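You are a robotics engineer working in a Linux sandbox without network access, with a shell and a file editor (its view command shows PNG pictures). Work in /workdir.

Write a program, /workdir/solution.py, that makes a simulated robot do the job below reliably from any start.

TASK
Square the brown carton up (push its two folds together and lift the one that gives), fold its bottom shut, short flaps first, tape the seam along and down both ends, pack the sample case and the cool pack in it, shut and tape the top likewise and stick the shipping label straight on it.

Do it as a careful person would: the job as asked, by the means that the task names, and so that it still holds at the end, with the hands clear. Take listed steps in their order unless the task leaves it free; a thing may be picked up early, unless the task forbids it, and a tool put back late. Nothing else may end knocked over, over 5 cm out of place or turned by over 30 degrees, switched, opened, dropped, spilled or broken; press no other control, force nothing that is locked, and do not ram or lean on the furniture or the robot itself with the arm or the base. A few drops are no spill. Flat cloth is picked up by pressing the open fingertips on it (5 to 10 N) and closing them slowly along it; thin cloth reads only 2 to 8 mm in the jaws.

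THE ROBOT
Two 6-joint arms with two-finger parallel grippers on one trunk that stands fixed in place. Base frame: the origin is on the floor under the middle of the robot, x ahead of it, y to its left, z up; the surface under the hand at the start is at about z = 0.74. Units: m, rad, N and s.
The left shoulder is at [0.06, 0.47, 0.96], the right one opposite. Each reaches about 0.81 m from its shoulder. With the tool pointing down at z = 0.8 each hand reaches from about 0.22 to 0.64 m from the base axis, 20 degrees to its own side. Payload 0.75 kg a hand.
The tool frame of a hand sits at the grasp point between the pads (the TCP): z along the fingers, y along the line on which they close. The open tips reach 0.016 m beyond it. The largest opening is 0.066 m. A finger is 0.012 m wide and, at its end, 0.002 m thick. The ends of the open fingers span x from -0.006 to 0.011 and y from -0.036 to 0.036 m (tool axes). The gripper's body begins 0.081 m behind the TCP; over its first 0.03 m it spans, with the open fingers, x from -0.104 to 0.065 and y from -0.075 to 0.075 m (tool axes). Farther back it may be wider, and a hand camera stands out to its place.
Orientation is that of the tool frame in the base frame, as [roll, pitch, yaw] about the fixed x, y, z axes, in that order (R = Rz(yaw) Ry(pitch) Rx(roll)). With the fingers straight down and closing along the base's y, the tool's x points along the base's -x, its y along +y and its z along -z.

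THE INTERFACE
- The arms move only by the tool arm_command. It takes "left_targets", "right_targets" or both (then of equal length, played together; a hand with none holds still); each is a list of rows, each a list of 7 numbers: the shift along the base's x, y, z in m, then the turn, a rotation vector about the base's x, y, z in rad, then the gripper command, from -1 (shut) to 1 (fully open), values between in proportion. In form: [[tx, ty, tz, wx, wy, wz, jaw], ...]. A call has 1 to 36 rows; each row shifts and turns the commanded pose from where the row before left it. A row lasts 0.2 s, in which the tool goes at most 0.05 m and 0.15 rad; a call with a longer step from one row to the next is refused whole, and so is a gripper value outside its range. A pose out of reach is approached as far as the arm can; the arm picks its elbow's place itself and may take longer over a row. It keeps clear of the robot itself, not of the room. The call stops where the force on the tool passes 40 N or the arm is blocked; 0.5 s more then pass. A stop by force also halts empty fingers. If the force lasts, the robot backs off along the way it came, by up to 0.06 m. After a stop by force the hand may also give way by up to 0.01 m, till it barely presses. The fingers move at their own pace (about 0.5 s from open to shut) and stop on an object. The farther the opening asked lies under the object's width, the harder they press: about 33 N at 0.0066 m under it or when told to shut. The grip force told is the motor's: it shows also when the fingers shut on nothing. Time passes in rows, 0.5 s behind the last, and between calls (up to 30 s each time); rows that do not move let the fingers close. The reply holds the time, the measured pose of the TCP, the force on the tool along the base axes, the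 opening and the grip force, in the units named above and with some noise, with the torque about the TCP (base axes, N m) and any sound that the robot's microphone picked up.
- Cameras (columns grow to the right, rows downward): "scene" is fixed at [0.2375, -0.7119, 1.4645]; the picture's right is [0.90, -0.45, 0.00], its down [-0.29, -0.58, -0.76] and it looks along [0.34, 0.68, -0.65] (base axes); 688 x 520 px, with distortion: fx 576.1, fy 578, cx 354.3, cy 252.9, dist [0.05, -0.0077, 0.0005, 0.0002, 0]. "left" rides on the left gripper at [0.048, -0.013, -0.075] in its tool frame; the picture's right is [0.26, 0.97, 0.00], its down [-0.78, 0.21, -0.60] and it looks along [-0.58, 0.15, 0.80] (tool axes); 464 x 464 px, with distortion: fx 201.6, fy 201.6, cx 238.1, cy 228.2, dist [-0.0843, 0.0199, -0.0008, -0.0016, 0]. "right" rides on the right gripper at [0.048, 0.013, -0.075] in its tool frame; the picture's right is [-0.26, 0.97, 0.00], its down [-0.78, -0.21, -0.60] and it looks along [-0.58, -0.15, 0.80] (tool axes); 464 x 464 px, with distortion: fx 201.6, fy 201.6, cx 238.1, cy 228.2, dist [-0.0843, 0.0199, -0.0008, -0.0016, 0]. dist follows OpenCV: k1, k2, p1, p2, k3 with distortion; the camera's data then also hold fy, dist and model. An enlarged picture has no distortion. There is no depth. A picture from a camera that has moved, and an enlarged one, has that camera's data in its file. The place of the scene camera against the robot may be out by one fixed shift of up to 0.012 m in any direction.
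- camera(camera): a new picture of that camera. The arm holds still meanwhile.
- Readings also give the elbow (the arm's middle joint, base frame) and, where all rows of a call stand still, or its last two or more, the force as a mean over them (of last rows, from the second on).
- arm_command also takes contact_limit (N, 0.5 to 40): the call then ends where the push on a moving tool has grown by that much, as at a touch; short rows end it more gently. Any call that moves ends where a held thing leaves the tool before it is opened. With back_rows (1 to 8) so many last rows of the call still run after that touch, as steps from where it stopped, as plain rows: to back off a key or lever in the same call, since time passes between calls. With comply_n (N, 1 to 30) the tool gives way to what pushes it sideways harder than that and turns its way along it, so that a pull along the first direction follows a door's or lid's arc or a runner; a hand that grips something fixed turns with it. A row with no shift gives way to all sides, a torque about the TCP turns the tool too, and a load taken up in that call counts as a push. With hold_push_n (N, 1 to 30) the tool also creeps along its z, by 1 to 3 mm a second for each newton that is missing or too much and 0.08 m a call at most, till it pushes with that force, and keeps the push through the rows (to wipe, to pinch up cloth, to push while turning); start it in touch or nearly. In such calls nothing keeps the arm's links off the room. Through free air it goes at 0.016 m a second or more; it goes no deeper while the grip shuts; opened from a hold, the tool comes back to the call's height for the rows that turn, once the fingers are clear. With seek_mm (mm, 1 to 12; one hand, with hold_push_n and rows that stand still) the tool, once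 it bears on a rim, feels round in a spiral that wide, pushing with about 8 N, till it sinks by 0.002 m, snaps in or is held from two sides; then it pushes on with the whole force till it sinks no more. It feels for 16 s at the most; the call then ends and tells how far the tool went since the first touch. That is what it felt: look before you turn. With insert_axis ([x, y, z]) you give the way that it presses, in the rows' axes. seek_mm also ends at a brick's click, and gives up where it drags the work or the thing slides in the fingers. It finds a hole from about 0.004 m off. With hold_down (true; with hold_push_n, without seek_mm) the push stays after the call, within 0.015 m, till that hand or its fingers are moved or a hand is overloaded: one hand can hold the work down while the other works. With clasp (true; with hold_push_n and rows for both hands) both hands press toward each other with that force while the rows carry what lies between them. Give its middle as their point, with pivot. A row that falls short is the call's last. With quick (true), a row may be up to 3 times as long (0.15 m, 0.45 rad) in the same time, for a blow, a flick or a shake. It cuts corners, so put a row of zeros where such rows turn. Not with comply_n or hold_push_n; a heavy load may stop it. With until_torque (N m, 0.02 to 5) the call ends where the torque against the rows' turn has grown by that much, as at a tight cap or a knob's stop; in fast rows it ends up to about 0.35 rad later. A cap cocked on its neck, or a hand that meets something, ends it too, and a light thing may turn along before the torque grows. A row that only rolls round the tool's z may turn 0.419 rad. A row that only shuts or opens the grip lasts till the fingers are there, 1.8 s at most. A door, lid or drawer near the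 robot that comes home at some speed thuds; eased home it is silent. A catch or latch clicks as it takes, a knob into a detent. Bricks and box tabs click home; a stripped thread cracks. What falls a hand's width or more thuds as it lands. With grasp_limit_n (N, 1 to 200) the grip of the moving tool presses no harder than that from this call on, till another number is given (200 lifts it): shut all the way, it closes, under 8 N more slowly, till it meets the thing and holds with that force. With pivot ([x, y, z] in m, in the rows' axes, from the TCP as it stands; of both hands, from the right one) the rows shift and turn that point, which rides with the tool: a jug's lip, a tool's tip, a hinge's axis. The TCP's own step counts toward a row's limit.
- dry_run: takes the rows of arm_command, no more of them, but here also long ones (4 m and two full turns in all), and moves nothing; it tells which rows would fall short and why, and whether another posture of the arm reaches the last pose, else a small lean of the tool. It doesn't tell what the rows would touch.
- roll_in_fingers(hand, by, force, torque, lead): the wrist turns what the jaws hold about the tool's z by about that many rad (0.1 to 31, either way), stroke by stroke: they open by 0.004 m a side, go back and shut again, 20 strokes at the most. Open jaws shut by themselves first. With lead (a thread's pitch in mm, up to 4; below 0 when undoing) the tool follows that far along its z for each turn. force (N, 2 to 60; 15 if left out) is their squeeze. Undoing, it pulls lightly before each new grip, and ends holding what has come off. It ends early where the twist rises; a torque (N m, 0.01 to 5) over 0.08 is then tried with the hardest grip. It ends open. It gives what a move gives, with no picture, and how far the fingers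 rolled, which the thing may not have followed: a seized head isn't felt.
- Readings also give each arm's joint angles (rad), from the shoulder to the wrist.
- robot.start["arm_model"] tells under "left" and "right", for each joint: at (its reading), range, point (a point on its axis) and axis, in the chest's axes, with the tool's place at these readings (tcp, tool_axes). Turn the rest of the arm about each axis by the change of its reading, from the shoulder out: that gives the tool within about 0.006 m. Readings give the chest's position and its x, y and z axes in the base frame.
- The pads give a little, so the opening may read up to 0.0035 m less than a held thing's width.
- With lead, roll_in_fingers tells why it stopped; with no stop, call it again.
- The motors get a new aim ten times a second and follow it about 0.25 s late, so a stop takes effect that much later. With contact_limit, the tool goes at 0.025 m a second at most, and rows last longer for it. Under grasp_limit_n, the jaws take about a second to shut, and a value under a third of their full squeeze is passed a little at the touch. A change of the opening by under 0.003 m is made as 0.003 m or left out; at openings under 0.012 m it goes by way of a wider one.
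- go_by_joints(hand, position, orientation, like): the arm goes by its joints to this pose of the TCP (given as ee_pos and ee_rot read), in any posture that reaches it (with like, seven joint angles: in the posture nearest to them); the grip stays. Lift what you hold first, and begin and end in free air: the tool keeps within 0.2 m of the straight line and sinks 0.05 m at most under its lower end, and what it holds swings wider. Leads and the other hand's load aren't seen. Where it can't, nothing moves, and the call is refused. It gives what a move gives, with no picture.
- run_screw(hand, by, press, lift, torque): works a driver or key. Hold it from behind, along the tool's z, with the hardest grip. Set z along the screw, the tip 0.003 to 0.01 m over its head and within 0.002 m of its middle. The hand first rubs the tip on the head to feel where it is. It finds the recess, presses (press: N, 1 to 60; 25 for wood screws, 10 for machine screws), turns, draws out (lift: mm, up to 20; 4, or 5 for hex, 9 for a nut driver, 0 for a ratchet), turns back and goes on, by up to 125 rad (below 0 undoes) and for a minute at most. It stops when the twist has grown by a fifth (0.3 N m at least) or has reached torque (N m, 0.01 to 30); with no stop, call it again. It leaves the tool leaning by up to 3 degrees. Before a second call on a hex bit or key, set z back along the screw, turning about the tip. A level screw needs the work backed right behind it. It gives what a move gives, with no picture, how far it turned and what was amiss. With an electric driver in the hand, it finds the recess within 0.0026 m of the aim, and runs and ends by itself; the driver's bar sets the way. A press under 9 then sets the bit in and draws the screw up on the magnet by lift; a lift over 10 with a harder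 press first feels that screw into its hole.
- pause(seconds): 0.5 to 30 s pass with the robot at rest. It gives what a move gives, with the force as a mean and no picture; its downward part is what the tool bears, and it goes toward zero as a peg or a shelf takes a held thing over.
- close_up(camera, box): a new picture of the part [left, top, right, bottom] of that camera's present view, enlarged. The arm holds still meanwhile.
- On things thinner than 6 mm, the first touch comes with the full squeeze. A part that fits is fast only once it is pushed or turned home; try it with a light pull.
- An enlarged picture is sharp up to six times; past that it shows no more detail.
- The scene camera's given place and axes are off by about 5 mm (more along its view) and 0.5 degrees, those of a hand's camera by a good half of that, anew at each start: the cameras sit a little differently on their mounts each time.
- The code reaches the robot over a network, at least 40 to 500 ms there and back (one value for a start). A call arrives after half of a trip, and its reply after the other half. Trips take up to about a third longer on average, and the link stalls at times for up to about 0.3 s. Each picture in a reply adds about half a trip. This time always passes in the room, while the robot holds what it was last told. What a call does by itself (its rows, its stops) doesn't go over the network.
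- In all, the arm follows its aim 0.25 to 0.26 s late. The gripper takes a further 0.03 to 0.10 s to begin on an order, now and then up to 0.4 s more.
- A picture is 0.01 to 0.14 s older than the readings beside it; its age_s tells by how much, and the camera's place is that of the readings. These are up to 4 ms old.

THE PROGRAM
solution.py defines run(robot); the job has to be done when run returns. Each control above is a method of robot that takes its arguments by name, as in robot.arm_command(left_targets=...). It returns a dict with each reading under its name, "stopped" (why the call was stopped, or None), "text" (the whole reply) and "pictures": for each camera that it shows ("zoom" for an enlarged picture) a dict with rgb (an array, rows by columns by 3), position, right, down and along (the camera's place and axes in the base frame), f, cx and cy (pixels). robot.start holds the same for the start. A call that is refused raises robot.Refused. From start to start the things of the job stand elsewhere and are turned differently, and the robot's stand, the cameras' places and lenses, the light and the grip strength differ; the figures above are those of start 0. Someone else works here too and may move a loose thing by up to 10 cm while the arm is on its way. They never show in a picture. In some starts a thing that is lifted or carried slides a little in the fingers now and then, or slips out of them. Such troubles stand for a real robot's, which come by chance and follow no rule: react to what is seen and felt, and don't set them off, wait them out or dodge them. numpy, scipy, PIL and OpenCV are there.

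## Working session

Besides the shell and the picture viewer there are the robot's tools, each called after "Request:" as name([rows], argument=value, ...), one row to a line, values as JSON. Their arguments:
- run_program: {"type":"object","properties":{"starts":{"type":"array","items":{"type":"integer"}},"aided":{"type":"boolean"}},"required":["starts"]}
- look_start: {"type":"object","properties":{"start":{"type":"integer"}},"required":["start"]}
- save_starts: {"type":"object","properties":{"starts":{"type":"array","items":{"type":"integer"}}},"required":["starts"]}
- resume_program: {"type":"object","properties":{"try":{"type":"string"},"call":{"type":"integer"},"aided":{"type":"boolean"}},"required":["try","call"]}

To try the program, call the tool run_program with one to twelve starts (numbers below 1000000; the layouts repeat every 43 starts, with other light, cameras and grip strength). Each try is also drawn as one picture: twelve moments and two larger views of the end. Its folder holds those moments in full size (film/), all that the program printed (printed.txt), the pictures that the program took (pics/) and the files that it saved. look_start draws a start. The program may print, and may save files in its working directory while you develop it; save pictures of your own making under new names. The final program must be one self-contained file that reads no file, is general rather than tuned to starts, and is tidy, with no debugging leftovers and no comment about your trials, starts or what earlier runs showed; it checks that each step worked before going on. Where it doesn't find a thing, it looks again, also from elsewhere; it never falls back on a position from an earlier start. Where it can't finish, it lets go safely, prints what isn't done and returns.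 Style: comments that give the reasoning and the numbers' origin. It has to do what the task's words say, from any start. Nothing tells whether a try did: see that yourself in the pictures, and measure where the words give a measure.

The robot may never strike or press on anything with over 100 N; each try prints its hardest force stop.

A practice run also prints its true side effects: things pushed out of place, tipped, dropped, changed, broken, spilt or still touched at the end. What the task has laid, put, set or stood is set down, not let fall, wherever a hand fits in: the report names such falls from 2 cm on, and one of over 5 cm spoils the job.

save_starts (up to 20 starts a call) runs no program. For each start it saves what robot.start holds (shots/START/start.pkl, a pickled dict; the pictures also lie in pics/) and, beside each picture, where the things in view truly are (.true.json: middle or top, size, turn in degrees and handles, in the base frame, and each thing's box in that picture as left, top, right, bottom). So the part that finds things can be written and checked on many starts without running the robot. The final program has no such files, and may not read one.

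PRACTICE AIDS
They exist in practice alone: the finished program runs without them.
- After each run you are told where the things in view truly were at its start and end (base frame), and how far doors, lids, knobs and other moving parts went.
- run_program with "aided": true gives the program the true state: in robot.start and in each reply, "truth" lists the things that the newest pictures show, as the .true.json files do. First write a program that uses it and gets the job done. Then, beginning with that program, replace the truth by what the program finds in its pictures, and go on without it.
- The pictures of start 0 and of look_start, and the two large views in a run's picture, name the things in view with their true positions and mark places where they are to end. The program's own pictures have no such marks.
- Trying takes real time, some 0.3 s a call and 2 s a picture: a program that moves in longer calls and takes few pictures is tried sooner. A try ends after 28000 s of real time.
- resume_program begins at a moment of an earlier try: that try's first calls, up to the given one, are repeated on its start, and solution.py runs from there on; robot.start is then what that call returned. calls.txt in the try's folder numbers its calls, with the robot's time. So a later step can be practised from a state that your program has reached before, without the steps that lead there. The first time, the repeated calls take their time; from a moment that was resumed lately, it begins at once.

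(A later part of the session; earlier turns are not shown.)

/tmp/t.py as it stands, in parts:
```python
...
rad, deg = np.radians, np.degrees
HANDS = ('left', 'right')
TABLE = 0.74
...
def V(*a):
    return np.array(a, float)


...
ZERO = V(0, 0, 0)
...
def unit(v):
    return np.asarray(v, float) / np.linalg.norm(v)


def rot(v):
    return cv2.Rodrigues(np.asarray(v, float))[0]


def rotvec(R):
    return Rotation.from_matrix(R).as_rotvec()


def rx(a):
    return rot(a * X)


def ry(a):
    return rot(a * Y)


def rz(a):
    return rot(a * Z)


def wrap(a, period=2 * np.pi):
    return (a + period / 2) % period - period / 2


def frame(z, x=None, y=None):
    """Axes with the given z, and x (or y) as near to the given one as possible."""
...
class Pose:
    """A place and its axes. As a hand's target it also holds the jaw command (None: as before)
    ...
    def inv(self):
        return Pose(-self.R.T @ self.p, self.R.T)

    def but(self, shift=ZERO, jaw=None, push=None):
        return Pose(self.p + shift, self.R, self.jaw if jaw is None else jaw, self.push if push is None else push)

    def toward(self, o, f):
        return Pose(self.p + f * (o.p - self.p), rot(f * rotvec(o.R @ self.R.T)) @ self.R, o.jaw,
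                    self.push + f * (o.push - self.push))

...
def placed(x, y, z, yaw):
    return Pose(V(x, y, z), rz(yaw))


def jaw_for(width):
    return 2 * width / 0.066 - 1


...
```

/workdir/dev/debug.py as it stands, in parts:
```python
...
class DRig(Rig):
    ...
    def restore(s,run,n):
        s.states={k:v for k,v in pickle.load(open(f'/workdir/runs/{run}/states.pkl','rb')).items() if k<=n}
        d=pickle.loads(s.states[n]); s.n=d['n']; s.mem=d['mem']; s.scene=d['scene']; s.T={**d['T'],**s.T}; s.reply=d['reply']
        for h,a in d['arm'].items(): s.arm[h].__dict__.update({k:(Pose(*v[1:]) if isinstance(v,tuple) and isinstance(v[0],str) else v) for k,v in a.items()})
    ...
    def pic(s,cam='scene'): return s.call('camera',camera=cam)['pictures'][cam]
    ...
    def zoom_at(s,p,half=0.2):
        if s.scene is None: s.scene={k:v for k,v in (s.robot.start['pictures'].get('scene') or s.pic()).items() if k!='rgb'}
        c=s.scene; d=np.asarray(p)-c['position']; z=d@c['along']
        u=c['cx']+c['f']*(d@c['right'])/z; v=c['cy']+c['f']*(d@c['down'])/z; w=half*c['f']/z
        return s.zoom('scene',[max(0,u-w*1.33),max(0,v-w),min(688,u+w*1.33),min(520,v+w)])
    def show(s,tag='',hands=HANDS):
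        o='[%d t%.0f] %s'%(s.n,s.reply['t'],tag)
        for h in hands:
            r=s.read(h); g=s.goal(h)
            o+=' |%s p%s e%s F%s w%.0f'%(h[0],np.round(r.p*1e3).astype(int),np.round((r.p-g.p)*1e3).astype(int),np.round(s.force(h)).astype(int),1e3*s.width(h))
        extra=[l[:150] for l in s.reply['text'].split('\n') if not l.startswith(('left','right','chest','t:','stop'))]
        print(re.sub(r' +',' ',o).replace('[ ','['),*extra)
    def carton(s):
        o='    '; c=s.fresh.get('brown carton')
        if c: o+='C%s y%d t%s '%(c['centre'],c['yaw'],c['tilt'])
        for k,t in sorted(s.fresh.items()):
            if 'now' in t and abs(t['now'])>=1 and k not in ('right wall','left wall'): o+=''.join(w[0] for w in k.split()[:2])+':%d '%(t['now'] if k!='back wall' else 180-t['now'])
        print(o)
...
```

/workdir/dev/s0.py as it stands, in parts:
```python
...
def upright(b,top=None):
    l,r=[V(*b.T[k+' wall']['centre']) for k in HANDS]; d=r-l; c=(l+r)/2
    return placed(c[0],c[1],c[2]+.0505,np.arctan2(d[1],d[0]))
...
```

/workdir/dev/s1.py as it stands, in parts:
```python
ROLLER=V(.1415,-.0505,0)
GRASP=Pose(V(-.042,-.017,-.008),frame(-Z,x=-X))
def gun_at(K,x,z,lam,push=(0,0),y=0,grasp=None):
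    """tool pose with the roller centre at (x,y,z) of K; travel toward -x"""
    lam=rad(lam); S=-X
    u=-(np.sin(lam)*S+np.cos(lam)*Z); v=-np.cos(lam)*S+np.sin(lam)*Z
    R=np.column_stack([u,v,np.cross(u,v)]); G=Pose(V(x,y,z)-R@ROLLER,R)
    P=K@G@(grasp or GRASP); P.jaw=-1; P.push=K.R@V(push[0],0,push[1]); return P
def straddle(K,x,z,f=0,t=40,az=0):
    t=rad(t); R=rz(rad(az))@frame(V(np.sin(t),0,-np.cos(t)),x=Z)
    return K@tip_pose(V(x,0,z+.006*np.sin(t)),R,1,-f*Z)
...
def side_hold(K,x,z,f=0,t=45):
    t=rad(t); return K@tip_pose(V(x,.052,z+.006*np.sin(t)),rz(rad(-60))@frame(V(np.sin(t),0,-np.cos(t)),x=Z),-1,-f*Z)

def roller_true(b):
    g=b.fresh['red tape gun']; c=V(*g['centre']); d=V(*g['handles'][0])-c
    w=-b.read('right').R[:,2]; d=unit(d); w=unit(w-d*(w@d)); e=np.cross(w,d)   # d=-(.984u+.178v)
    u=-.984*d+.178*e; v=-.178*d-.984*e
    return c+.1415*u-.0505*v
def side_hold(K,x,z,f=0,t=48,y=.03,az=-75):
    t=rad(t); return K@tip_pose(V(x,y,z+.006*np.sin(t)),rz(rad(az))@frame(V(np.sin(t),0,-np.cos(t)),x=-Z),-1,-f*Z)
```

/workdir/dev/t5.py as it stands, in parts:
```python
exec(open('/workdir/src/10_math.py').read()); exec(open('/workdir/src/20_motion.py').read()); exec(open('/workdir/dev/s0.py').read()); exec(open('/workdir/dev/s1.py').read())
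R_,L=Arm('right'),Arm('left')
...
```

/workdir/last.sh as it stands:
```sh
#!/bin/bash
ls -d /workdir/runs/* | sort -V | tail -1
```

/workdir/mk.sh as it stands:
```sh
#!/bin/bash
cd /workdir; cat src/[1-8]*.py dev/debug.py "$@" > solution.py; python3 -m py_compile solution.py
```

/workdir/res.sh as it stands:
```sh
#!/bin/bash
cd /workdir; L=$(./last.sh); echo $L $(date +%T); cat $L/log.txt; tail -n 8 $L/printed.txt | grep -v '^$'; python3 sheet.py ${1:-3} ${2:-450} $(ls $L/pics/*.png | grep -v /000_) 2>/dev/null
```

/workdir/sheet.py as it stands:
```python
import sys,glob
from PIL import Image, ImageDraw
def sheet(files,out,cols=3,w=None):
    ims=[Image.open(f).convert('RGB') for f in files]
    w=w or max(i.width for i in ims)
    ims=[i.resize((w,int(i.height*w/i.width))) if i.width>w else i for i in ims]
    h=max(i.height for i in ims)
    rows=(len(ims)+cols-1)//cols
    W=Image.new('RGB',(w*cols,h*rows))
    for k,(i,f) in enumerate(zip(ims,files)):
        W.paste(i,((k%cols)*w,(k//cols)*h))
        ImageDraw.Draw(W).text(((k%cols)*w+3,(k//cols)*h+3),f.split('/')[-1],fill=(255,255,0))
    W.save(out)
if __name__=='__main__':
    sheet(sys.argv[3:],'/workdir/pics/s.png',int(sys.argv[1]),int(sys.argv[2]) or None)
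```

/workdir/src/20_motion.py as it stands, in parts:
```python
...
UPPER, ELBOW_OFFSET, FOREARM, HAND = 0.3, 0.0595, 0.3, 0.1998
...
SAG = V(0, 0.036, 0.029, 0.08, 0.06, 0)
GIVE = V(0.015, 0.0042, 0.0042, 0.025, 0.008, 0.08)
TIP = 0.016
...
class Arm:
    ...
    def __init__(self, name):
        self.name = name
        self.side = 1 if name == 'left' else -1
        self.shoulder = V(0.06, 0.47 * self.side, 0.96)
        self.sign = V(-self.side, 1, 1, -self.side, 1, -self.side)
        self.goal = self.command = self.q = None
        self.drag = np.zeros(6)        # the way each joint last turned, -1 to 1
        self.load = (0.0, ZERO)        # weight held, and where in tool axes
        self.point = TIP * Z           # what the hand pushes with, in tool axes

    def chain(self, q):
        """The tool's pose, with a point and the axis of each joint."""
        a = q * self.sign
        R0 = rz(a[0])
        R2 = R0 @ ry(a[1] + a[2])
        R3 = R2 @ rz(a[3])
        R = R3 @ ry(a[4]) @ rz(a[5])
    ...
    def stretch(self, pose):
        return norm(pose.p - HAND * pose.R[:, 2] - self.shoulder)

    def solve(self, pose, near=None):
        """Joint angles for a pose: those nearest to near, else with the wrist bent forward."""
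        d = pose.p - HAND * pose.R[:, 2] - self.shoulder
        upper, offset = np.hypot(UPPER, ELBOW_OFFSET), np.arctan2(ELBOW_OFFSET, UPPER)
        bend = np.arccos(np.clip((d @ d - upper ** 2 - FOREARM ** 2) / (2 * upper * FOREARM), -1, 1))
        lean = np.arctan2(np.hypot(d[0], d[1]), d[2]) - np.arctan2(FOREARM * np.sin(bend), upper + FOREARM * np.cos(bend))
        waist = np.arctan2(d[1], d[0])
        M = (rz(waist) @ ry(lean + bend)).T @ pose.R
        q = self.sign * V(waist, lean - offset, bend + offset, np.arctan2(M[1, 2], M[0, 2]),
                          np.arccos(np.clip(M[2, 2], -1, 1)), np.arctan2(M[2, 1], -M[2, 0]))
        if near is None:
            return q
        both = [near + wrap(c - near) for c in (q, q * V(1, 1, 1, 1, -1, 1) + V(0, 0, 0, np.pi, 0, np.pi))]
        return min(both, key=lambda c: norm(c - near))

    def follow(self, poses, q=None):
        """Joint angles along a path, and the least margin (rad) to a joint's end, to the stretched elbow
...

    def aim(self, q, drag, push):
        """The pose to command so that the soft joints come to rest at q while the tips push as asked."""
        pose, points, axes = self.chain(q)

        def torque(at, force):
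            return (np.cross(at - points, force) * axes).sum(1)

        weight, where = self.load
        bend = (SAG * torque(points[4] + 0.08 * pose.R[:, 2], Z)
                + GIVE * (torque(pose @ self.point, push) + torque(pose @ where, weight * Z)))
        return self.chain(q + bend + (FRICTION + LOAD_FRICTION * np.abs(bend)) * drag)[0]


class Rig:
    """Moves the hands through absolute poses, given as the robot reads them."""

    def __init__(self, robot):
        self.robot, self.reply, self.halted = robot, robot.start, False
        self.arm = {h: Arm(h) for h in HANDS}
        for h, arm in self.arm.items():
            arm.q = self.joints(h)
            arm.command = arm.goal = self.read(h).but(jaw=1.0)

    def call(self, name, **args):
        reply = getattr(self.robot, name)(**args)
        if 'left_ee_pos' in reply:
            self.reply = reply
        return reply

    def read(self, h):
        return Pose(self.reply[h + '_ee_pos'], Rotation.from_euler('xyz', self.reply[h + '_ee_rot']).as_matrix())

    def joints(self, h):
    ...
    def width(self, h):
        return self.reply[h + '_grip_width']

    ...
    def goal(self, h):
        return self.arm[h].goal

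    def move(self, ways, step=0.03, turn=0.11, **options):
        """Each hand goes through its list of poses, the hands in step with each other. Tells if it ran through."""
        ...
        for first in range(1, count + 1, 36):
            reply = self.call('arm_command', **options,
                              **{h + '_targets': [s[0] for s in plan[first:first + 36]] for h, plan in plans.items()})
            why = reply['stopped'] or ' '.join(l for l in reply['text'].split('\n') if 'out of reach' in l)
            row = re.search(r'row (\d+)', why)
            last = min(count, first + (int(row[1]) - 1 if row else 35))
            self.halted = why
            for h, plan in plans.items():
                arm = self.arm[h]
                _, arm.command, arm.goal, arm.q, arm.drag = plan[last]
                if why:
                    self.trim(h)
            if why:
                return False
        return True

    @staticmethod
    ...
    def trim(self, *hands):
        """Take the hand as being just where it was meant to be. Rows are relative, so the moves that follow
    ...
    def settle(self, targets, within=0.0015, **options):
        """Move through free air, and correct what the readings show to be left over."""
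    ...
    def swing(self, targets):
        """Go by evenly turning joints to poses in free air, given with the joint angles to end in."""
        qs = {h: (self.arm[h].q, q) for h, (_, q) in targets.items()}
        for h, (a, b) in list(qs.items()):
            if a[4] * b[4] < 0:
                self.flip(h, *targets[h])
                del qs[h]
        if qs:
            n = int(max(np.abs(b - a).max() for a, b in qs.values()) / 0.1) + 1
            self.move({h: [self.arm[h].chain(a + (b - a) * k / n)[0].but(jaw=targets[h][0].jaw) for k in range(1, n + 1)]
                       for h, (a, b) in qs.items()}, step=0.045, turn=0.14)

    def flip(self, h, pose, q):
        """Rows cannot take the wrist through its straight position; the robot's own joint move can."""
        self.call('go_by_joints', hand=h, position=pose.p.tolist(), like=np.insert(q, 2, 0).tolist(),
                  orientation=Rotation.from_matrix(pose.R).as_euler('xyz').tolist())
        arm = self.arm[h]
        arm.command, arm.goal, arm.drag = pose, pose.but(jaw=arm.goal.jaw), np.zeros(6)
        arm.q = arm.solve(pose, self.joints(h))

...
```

```bash
cd /workdir
python3 - <<'E'
s=open('/workdir/src/20_motion.py').read()
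s=s.replace('''        self.point = TIP * Z           # what the hand pushes with, in tool axes

    def chain(self, q):
        """The tool's pose, with a point and the axis of each joint."""''','''        self.point = TIP * Z           # what the hand pushes with, in tool axes
        self.error = Pose(ZERO, np.eye(3))     # where the tool truly is, in the tool frame that is read

    def tool(self, q):
        return self.chain(q)[0] @ self.error

    def chain(self, q):
        """The tool's pose as it is read, with a point and the axis of each joint."""''')
s=s.replace('''        d = pose.p - HAND * pose.R[:, 2] - self.shoulder
        upper,''','''        pose = pose @ self.error.inv()
        d = pose.p - HAND * pose.R[:, 2] - self.shoulder
        upper,''')
s=s.replace('''        pose, points, axes = self.chain(q)

''','''        pose, points, axes = self.chain(q)
        pose = pose @ self.error

''')
s=s.replace('''"""Moves the hands through absolute poses, given as the robot reads them."""''','''"""Moves the hands through true, absolute poses."""''')
s=s.replace('''    def read(self, h):
        return Pose(self.reply[h + '_ee_pos'], Rotation.from_euler('xyz', self.reply[h + '_ee_rot']).as_matrix())
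''','''    def raw(self, h):
        return Pose(self.reply[h + '_ee_pos'], Rotation.from_euler('xyz', self.reply[h + '_ee_rot']).as_matrix())

    def read(self, h):
        return self.raw(h) @ self.arm[h].error
''')
s=s.replace('''                if why:
                    self.trim(h)
            if why:
                return False
''','''            if 'force' in why:
                # Both commands have been reset to where the hands were, and the arms have sagged from there.
                for arm in self.arm.values():
                    arm.drag = -np.sign(arm.bend(arm.q, ZERO))
                self.trim(*HANDS)
            elif why:
                self.trim(*plans)
            if why:
                return False
''')
s=s.replace('''    def aim(self, q, drag, push):
        """The pose to command so that the soft joints come to rest at q while the tips push as asked."""
''','''    def bend(self, q, push):
        """How far the soft joints give way under the arm's weight, its load and a push."""
''')
s=s.replace('''        bend = (SAG * torque(points[4] + 0.08 * pose.R[:, 2], Z)
                + GIVE * (torque(pose @ self.point, push) + torque(pose @ where, weight * Z)))
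''','''        return (SAG * torque(points[4] + 0.08 * pose.R[:, 2], Z)
                + GIVE * (torque(pose @ self.point, push) + torque(pose @ where, weight * Z)))

    def aim(self, q, drag, push):
        """The pose to command so that the joints come to rest at q while the hand pushes as asked."""
        bend = self.bend(q, push)
''')
s=s.replace("self.arm[h].chain(a + (b - a) * k / n)[0].but","self.arm[h].tool(a + (b - a) * k / n).but")
s=s.replace('''        self.call('go_by_joints', hand=h, position=pose.p.tolist(), like=np.insert(q, 2, 0).tolist(),
                  orientation=Rotation.from_matrix(pose.R).as_euler('xyz').tolist())
        arm = self.arm[h]
        arm.command, arm.goal, arm.drag = pose, pose.but(jaw=arm.goal.jaw), np.zeros(6)
''','''        arm = self.arm[h]
        raw = pose @ arm.error.inv()
        self.call('go_by_joints', hand=h, position=raw.p.tolist(), like=np.insert(q, 2, 0).tolist(),
                  orientation=Rotation.from_matrix(raw.R).as_euler('xyz').tolist())
        arm.command, arm.goal, arm.drag = raw, pose.but(jaw=arm.goal.jaw), np.zeros(6)
''')
open('/workdir/src/20_motion.py','w').write(s)
E
cat > dev/s2.py <<'E'
# ---- generic helpers (prototype of the final steps)
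def lean(t,az,up=1):
    """tool axes tilted t from straight down, pointing toward azimuth az; up=1 camera on the upper side"""
    t=rad(t); return rz(rad(az))@frame(V(np.sin(t),0,-np.cos(t)),x=up*V(np.cos(t),0,np.sin(t)))
def dense(w,n=4): return [a.toward(c,k/n) for a,c in zip(w,w[1:]) for k in range(n)]+[w[-1]]
def enter(b,ways):
    t={}
    for h,w in ways.items():
        a=b.arm[h]; c=[]; w=dense(w)
        for flip in (0,1):
            q0=a.solve(w[0])
            if flip: q0=wrap(q0*V(1,1,1,1,-1,1)+V(0,0,0,np.pi,0,np.pi))
            qs,m=a.follow(w,q0); c.append((min(m,.25)-.05*(q0[4]*a.q[4]<0),m,qs))
        _,m,qs=max(c,key=lambda t:t[0]); print('  ',h,'margin %.2f stretch %.3f'%(m,max(a.stretch(p) for p in w)),np.round(qs[0],1),np.round(qs[-1],1)); t[h]=(w[0],qs[0])
        if m<.05: raise SystemExit
    b.swing(t); b.trim(*ways)
NOSE=V(*[(.1415+.012*np.cos(a),-.0505+.012*np.sin(a),w) for a in np.arange(0,6.28,.3) for w in (-.029,.026)])
def roll_up(G,grasp):
    """tool poses that stand the gun from flat (G) on its edge, nose on the table"""
    out=[]; nose=V(.1415,-.0505,-.029)
    for s in np.linspace(0,1,7):
        R=G.R@ry(rad(30*s))@rx(rad(90*s)); P=Pose(G@nose-R@nose,R)
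        out.append((P.but(shift=Z*(TABLE-(P@NOSE)[:,2].min()))@grasp).but(jaw=-1))
    return out
def gun_in_hand(b):
    g=b.fresh['red tape gun']; c=V(*g['centre']); d=unit(V(*g['handles'][0])-c); T=b.read('right')
    w=-T.R[:,2]; w=unit(w-d*(w@d)); e=np.cross(w,d); u=-.984*d+.178*e; v=-.178*d-.984*e
    b.grasp=Pose(c,np.column_stack([unit(u),unit(v),w])).inv()@T; b.mem['grasp']=(b.grasp.p,b.grasp.R)
    print('   grasp',np.round(1e3*b.grasp.p),np.round(deg(rotvec(GRASP.R@b.grasp.R.T)),1))
    b.arm['right'].load=(3,b.grasp.inv()@V(.03,0,0)); b.arm['right'].point=b.grasp.inv()@ROLLER
def take_gun(b,limit=200):
    g=b.T['red tape gun']; G=placed(*g['centre'],rad(g['yaw'])); b.mem['gun']=(G.p,G.R)
    P=(G@GRASP).but(jaw=jaw_for(.05)); up=roll_up(G,GRASP); top=up[-1].but(shift=.2*Z)
    enter(b,dict(right=[P.but(shift=.2*Z)]+up+[top])); b.settle(dict(right=[P.but(shift=.05*Z),P]))
    b.move(dict(right=[P.but(jaw=-1)]*4),grasp_limit_n=limit); b.show('grip',['right'])
    b.arm['right'].load=(2,ZERO); b.move(dict(right=up),step=.02,turn=.08)
    b.arm['right'].load=(3,GRASP.inv()@V(.03,0,0)); b.move(dict(right=top)); gun_in_hand(b)
def return_gun(b):
    G=Pose(*b.mem['gun']); way=roll_up(G,b.grasp)[::-1]
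    enter(b,dict(right=[way[0].but(shift=.2*Z)]+way)); b.settle(dict(right=way[0].but(shift=.02*Z))); b.move(dict(right=way[0]),step=.005)
    b.arm['right'].load=(2,ZERO); b.move(dict(right=way[1:]),step=.02,turn=.08)
    b.arm['right'].load=(0,ZERO); b.arm['right'].point=TIP*Z; P=way[-1].but(jaw=jaw_for(.055))
    b.move(dict(right=[P,P,P,P.but(shift=.04*Z),P.but(shift=.25*Z)])); print('   gun',b.fresh.get('red tape gun',{}).get('centre'),G.p)
def stroke(b,K):
    def G(x,z,l,p=(0,0),tw=0):
        P=gun_at(K,x,z,l,p,grasp=b.grasp); P.R=rot(K.R@Y*rad(tw))@P.R; return P
    def sh(tag):
        h=[l for l in b.reply['text'].split('\n') if 'heard' in l]
        print('[%d] %s Tq%.2f w%.1f'%(b.n,tag,V(*b.reply['right_wrist_torque'])@K.R@Y,1e3*b.width('right')),np.round(1e3*(K.inv()@roller_true(b))),h,end=''); b.carton()
        if b.halted: raise SystemExit
    S=lambda z,f=0,fx=0: straddle(K,-.078,z,f,az=-28,t=48).but(push=K.R@V(fx,0,-f))
    enter(b,dict(left=[S(.12),S(0)]))
    b.settle(dict(left=S(.055)))
    b.move(dict(left=[S(z,f) for z,f in ((.025,3),(.012,6),(.003,8),(.002,14))]),step=.005); b.show('press',['left']); b.carton()
    enter(b,dict(right=[G(.15,.08,-8),G(.14,-.046,-8),G(.121,-.046,-8,tw=20),G(.121,0,-8,tw=20),G(.1,.014,-3),G(-.035,.014,0),G(-.1,.014,47),G(-.125,-.046,47,tw=-20),G(-.121,-.046,28)]))
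    b.settle(dict(right=[G(.145,-.056,-8),G(.133,-.046,-8)]),step=.015); gun_in_hand(b)
    tw=np.interp(b.reply['right_gripper_force'],[20,26,33],[17,10,5])
    b.move(dict(right=[G(.121,-.046,-8),G(.121,-.046,-8,(-4,0),tw)],left=[S(.002,14),S(.002,14,3)]),step=.005,turn=.05); sh('far')
    b.move(dict(right=G(.121,.001,-8,(-4,0),tw+2)),step=.005); sh('up')
    b.move(dict(right=[G(.121,.003,-8),G(.121,.02,-5)],left=S(.002,14)),step=.005,turn=.06); sh('clear'); gun_in_hand(b)
    b.settle(dict(right=G(.1,.02,-3))); b.move(dict(right=[G(.1,.014,-3),G(.098,.014,-3,(-1,-7))]),step=.004); sh('down')
    b.move(dict(right=[G(.07,.014,5,(0,-7)),G(-.035,.014,5,(0,-7))]),step=.008); sh('top')
    b.move(dict(left=[S(.002),S(.04),S(.08).but(shift=K.R@V(0,.14,0),jaw=-1)]))
    b.move(dict(right=[G(-.07,.014,25,(0,-7)),G(-.095,.014,40,(0,-6),-tw/2)]),step=.008,turn=.06); sh('edge')
    enter(b,dict(left=[side_hold(K,.02,.08,y=.12),side_hold(K,.02,.03),side_hold(K,.02,0)]))
    b.settle(dict(left=side_hold(K,.02,.02)))
    b.move(dict(left=[side_hold(K,.02,.002),side_hold(K,.02,.002,16)]),step=.005)
    b.move(dict(right=G(-.104,.014,40,(0,-6),-tw/2)),step=.004); sh('edge2')
    b.move(dict(right=[G(-.106,.018,43),G(-.13,.016,47)]),step=.005,turn=.06); sh('out'); gun_in_hand(b)
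    b.move(dict(right=[G(-.128,-.005,47),G(-.121,-.007,47),G(-.121,-.008,47,(4,0),-tw)]),step=.005,turn=.05); sh('near')
    b.move(dict(right=G(-.121,-.048,47,(4,0),-tw-2)),step=.005); sh('down')
    b.move(dict(right=G(-.121,-.048,47,(2,0))),turn=.06); sh('ease')
    b.move(dict(right=G(-.121,-.048,28,(3,0))),turn=.05); sh('cut')
    b.move(dict(right=[G(-.15,-.04,30),G(-.15,.1,25)]),step=.015); sh('off'); gun_in_hand(b)
    b.move(dict(right=G(-.1,.1,25).but(shift=-.2*Y),left=[side_hold(K,.02,.03),side_hold(K,.02,.12,y=.2)])); b.zoom_at(K.p,.16)
E
cat > dev/e28.py <<'E'
def main(b):
    b.restore('046_start24',74)
    for a in b.arm.values(): a.error=Pose(ZERO,np.eye(3))
    K=upright(b)
    b.move({h:b.goal(h).but(shift=V(0,.06*b.arm[h].side,.08)) for h in HANDS})
    take_gun(b,20); b.pic('right'); stroke(b,K); return_gun(b); b.pic()
E
./mk.sh dev/s0.py dev/s1.py dev/s2.py dev/e28.py
```

```text
(no output)
```

Request:
resume_program(try="046_start24", call=74, aided=true)

```text
start 24: the program ran to its end; ended at 270 s after 13 calls; force stops 0; side effects: shipper back bottom is still touched; shipper front bottom is still touched; tape gun is still touched; picture: runs/056_start24/film.png
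truly, at the start (base frame, m): brown carton middle [0.367, -0.028, 0.742], turned -90.0 degrees; sample case middle [0.414, 0.22, 0.771], turned -90.0 degrees; brown carton inside top [0.322, -0.028, 0.816], turned -90.0 degrees; cool pack middle [0.31, 0.22, 0.761], turned -90.0 degrees; shipping label middle [0.536, 0.19, 0.815], turned -90.0 degrees; brown carton left wall middle [0.367, 0.005, 0.748], turned to 2.0 degrees (shut 90.0, open 0.0); brown carton left bottom flap middle [0.283, 0.005, 0.748], turned to 0.0 degrees (shut 90.0, open 0.0); brown carton front bottom flap middle [0.279, -0.028, 0.742], turned to 0.0 degrees (shut 90.0, open 0.0); brown carton back wall middle [0.367, -0.173, 0.751], turned to 178.0 degrees (shut 90.0, open 0.0); brown carton left top flap middle [0.451, 0.005, 0.748], turned to 0.0 degrees (shut 90.0, open 0.0); brown carton back bottom flap middle [0.279, -0.173, 0.751], turned to 0.0 degrees (shut 90.0, open 0.0); brown carton front top flap middle [0.455, -0.028, 0.742], turned to 0.0 degrees (shut 90.0, open 0.0); brown carton back top flap middle [0.455, -0.173, 0.751], turned to 0.0 degrees (shut 90.0, open 0.0); cold goods tray middle [0.362, 0.22, 0.748], turned -90.0 degrees; label feeder middle [0.562, 0.19, 0.777], turned -90.0 degrees; red tape gun middle [0.407, -0.4, 0.769], turned 0.0 degrees
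truly, at the end (base frame, m): brown carton middle [0.38, -0.192, 0.864], turned -9.0 degrees; sample case middle [0.414, 0.22, 0.771], turned -90.0 degrees; brown carton inside top [0.391, -0.119, 0.908], turned -9.0 degrees; cool pack middle [0.31, 0.22, 0.761], turned -90.0 degrees; shipping label middle [0.536, 0.19, 0.815], turned -90.0 degrees; brown carton left bottom flap middle [0.322, -0.108, 0.911], turned to 90.0 degrees (shut 90.0, open 0.0); brown carton left wall middle [0.286, -0.103, 0.864], turned to 89.8 degrees (shut 90.0, open 0.0); red tape gun middle [0.451, -0.477, 1.069], turned 2.0 degrees; brown carton back bottom flap middle [0.397, -0.082, 0.914], turned to 90.3 degrees (shut 90.0, open 0.0); brown carton front bottom flap middle [0.385, -0.156, 0.914], turned to 90.3 degrees (shut 90.0, open 0.0); brown carton back wall middle [0.403, -0.045, 0.864], turned to 90.2 degrees (shut 90.0, open 0.0); brown carton left top flap middle [0.286, -0.103, 0.78], turned to -0.0 degrees (shut 90.0, open 0.0); brown carton right bottom flap middle [0.46, -0.129, 0.911], turned to 90.0 degrees (shut 90.0, open 0.0); brown carton front top flap middle [0.38, -0.193, 0.776], turned to -0.7 degrees (shut 90.0, open 0.0); brown carton right wall middle [0.497, -0.135, 0.864], turned to 89.8 degrees (shut 90.0, open 0.0); cold goods tray middle [0.362, 0.22, 0.748], turned -90.0 degrees
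truly, parts that move: brown carton left wall turns from 90 (shut) to 0 (open) degrees: 2 at the start, 2 to 91.8 on the way, 89.8 at the end; brown carton left bottom flap turns from 90 (shut) to 0 (open) degrees: 0 at the start, 0 to 90 on the way, 90 at the end; brown carton front bottom flap turns from 90 (shut) to 0 (open) degrees: 0 at the start, -2 to 90.3 on the way, 90.3 at the end; brown carton back wall turns from 90 (shut) to 0 (open) degrees: 178 at the start, 88.2 to 178 on the way, 90.2 at the end; brown carton left top flap turns from 90 (shut) to 0 (open) degrees: 0 at the start, 0 to 0 on the way, -0 at the end; brown carton back bottom flap turns from 90 (shut) to 0 (open) degrees: 0 at the start, 0 to 90.3 on the way, 90.3 at the end; brown carton front top flap turns from 90 (shut) to 0 (open) degrees: 0 at the start, -0.7 to 1.8 on the way, -0.7 at the end; brown carton back top flap turns from 90 (shut) to 0 (open) degrees: 0 at the start, 0 to 4.7 on the way, 4.7 at the end
```

```bash
cd /workdir; ./res.sh 3 500
```

```text
/workdir/runs/056_start24 09:09:33
   right margin 0.18 stretch 0.416 [ 0.2 -0.1  2.   0.   1.2  0.2] [-0.5  0.3  1.8  1.3  2.  -0.1]
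[80 t248] grip |r p[367 -419 762] e[2 -2 1] F[-4 -1 0] w22
   grasp [-40. -15.  -5.] [-0.5  2.7 -0.3]
   left margin 0.53 stretch 0.551 [ 1.3  0.5  1.1 -0.6  0.9 -2.2] [ 1.3  0.6  1.3 -0.8  0.7 -1.9]
[87 t270] press |l p[301 -106 929] e[-3 0 -3] F[1 -2 17] w66
    C[0.38, -0.192, 0.864] y-9 t90 bb:90 bt:4 bw:89 fb:90 lb:90 rb:90 
   right margin 0.05 stretch 0.567 [0.2 0.6 0.9 1.5 1.2 1.8] [ 1.  -0.2  2.5  2.6  0.8 -0.1]
GUARD
```

View /workdir/pics/s.png

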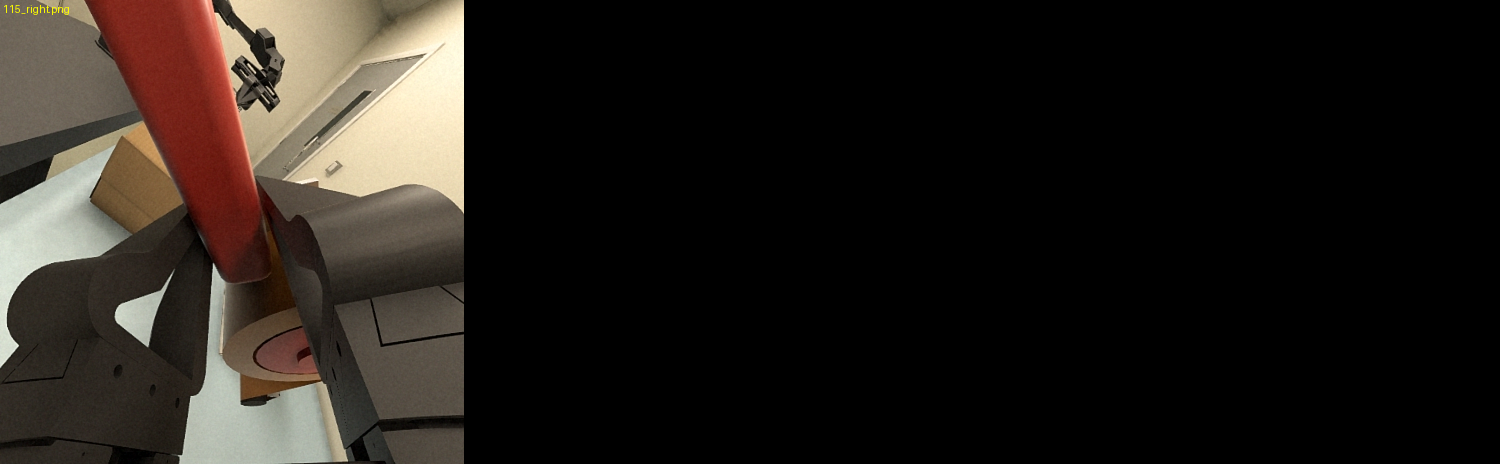

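```bash
cd /workdir; ls; ls dev src
```

```text
__pycache__
dev
last.sh
mk.sh
pics
res.sh
runs
sheet.py
shots
solution.py
src
start0
dev:
base.py
bot.py
debug.py
e1.py
e10.py
e11.py
e12.py
e13.py
e14.py
e15.py
e16.py
e17.py
e18.py
e19.py
e2.py
e20.py
e21.py
e22.py
e23.py
e24.py
e25.py
e26.py
e27.py
e28.py
e3.py
e4.py
e5.py
e6.py
e7.py
e8.py
e9.py
fit1.py
fit2.py
fit3.py
fit4.py
lay.py
off.py
reach.py
s0.py
s1.py
s2.py
t1.py
t2.py
t3.py
t4.py
t5.py
t6.py
vis.py

src:
10_math.py
20_motion.py
```

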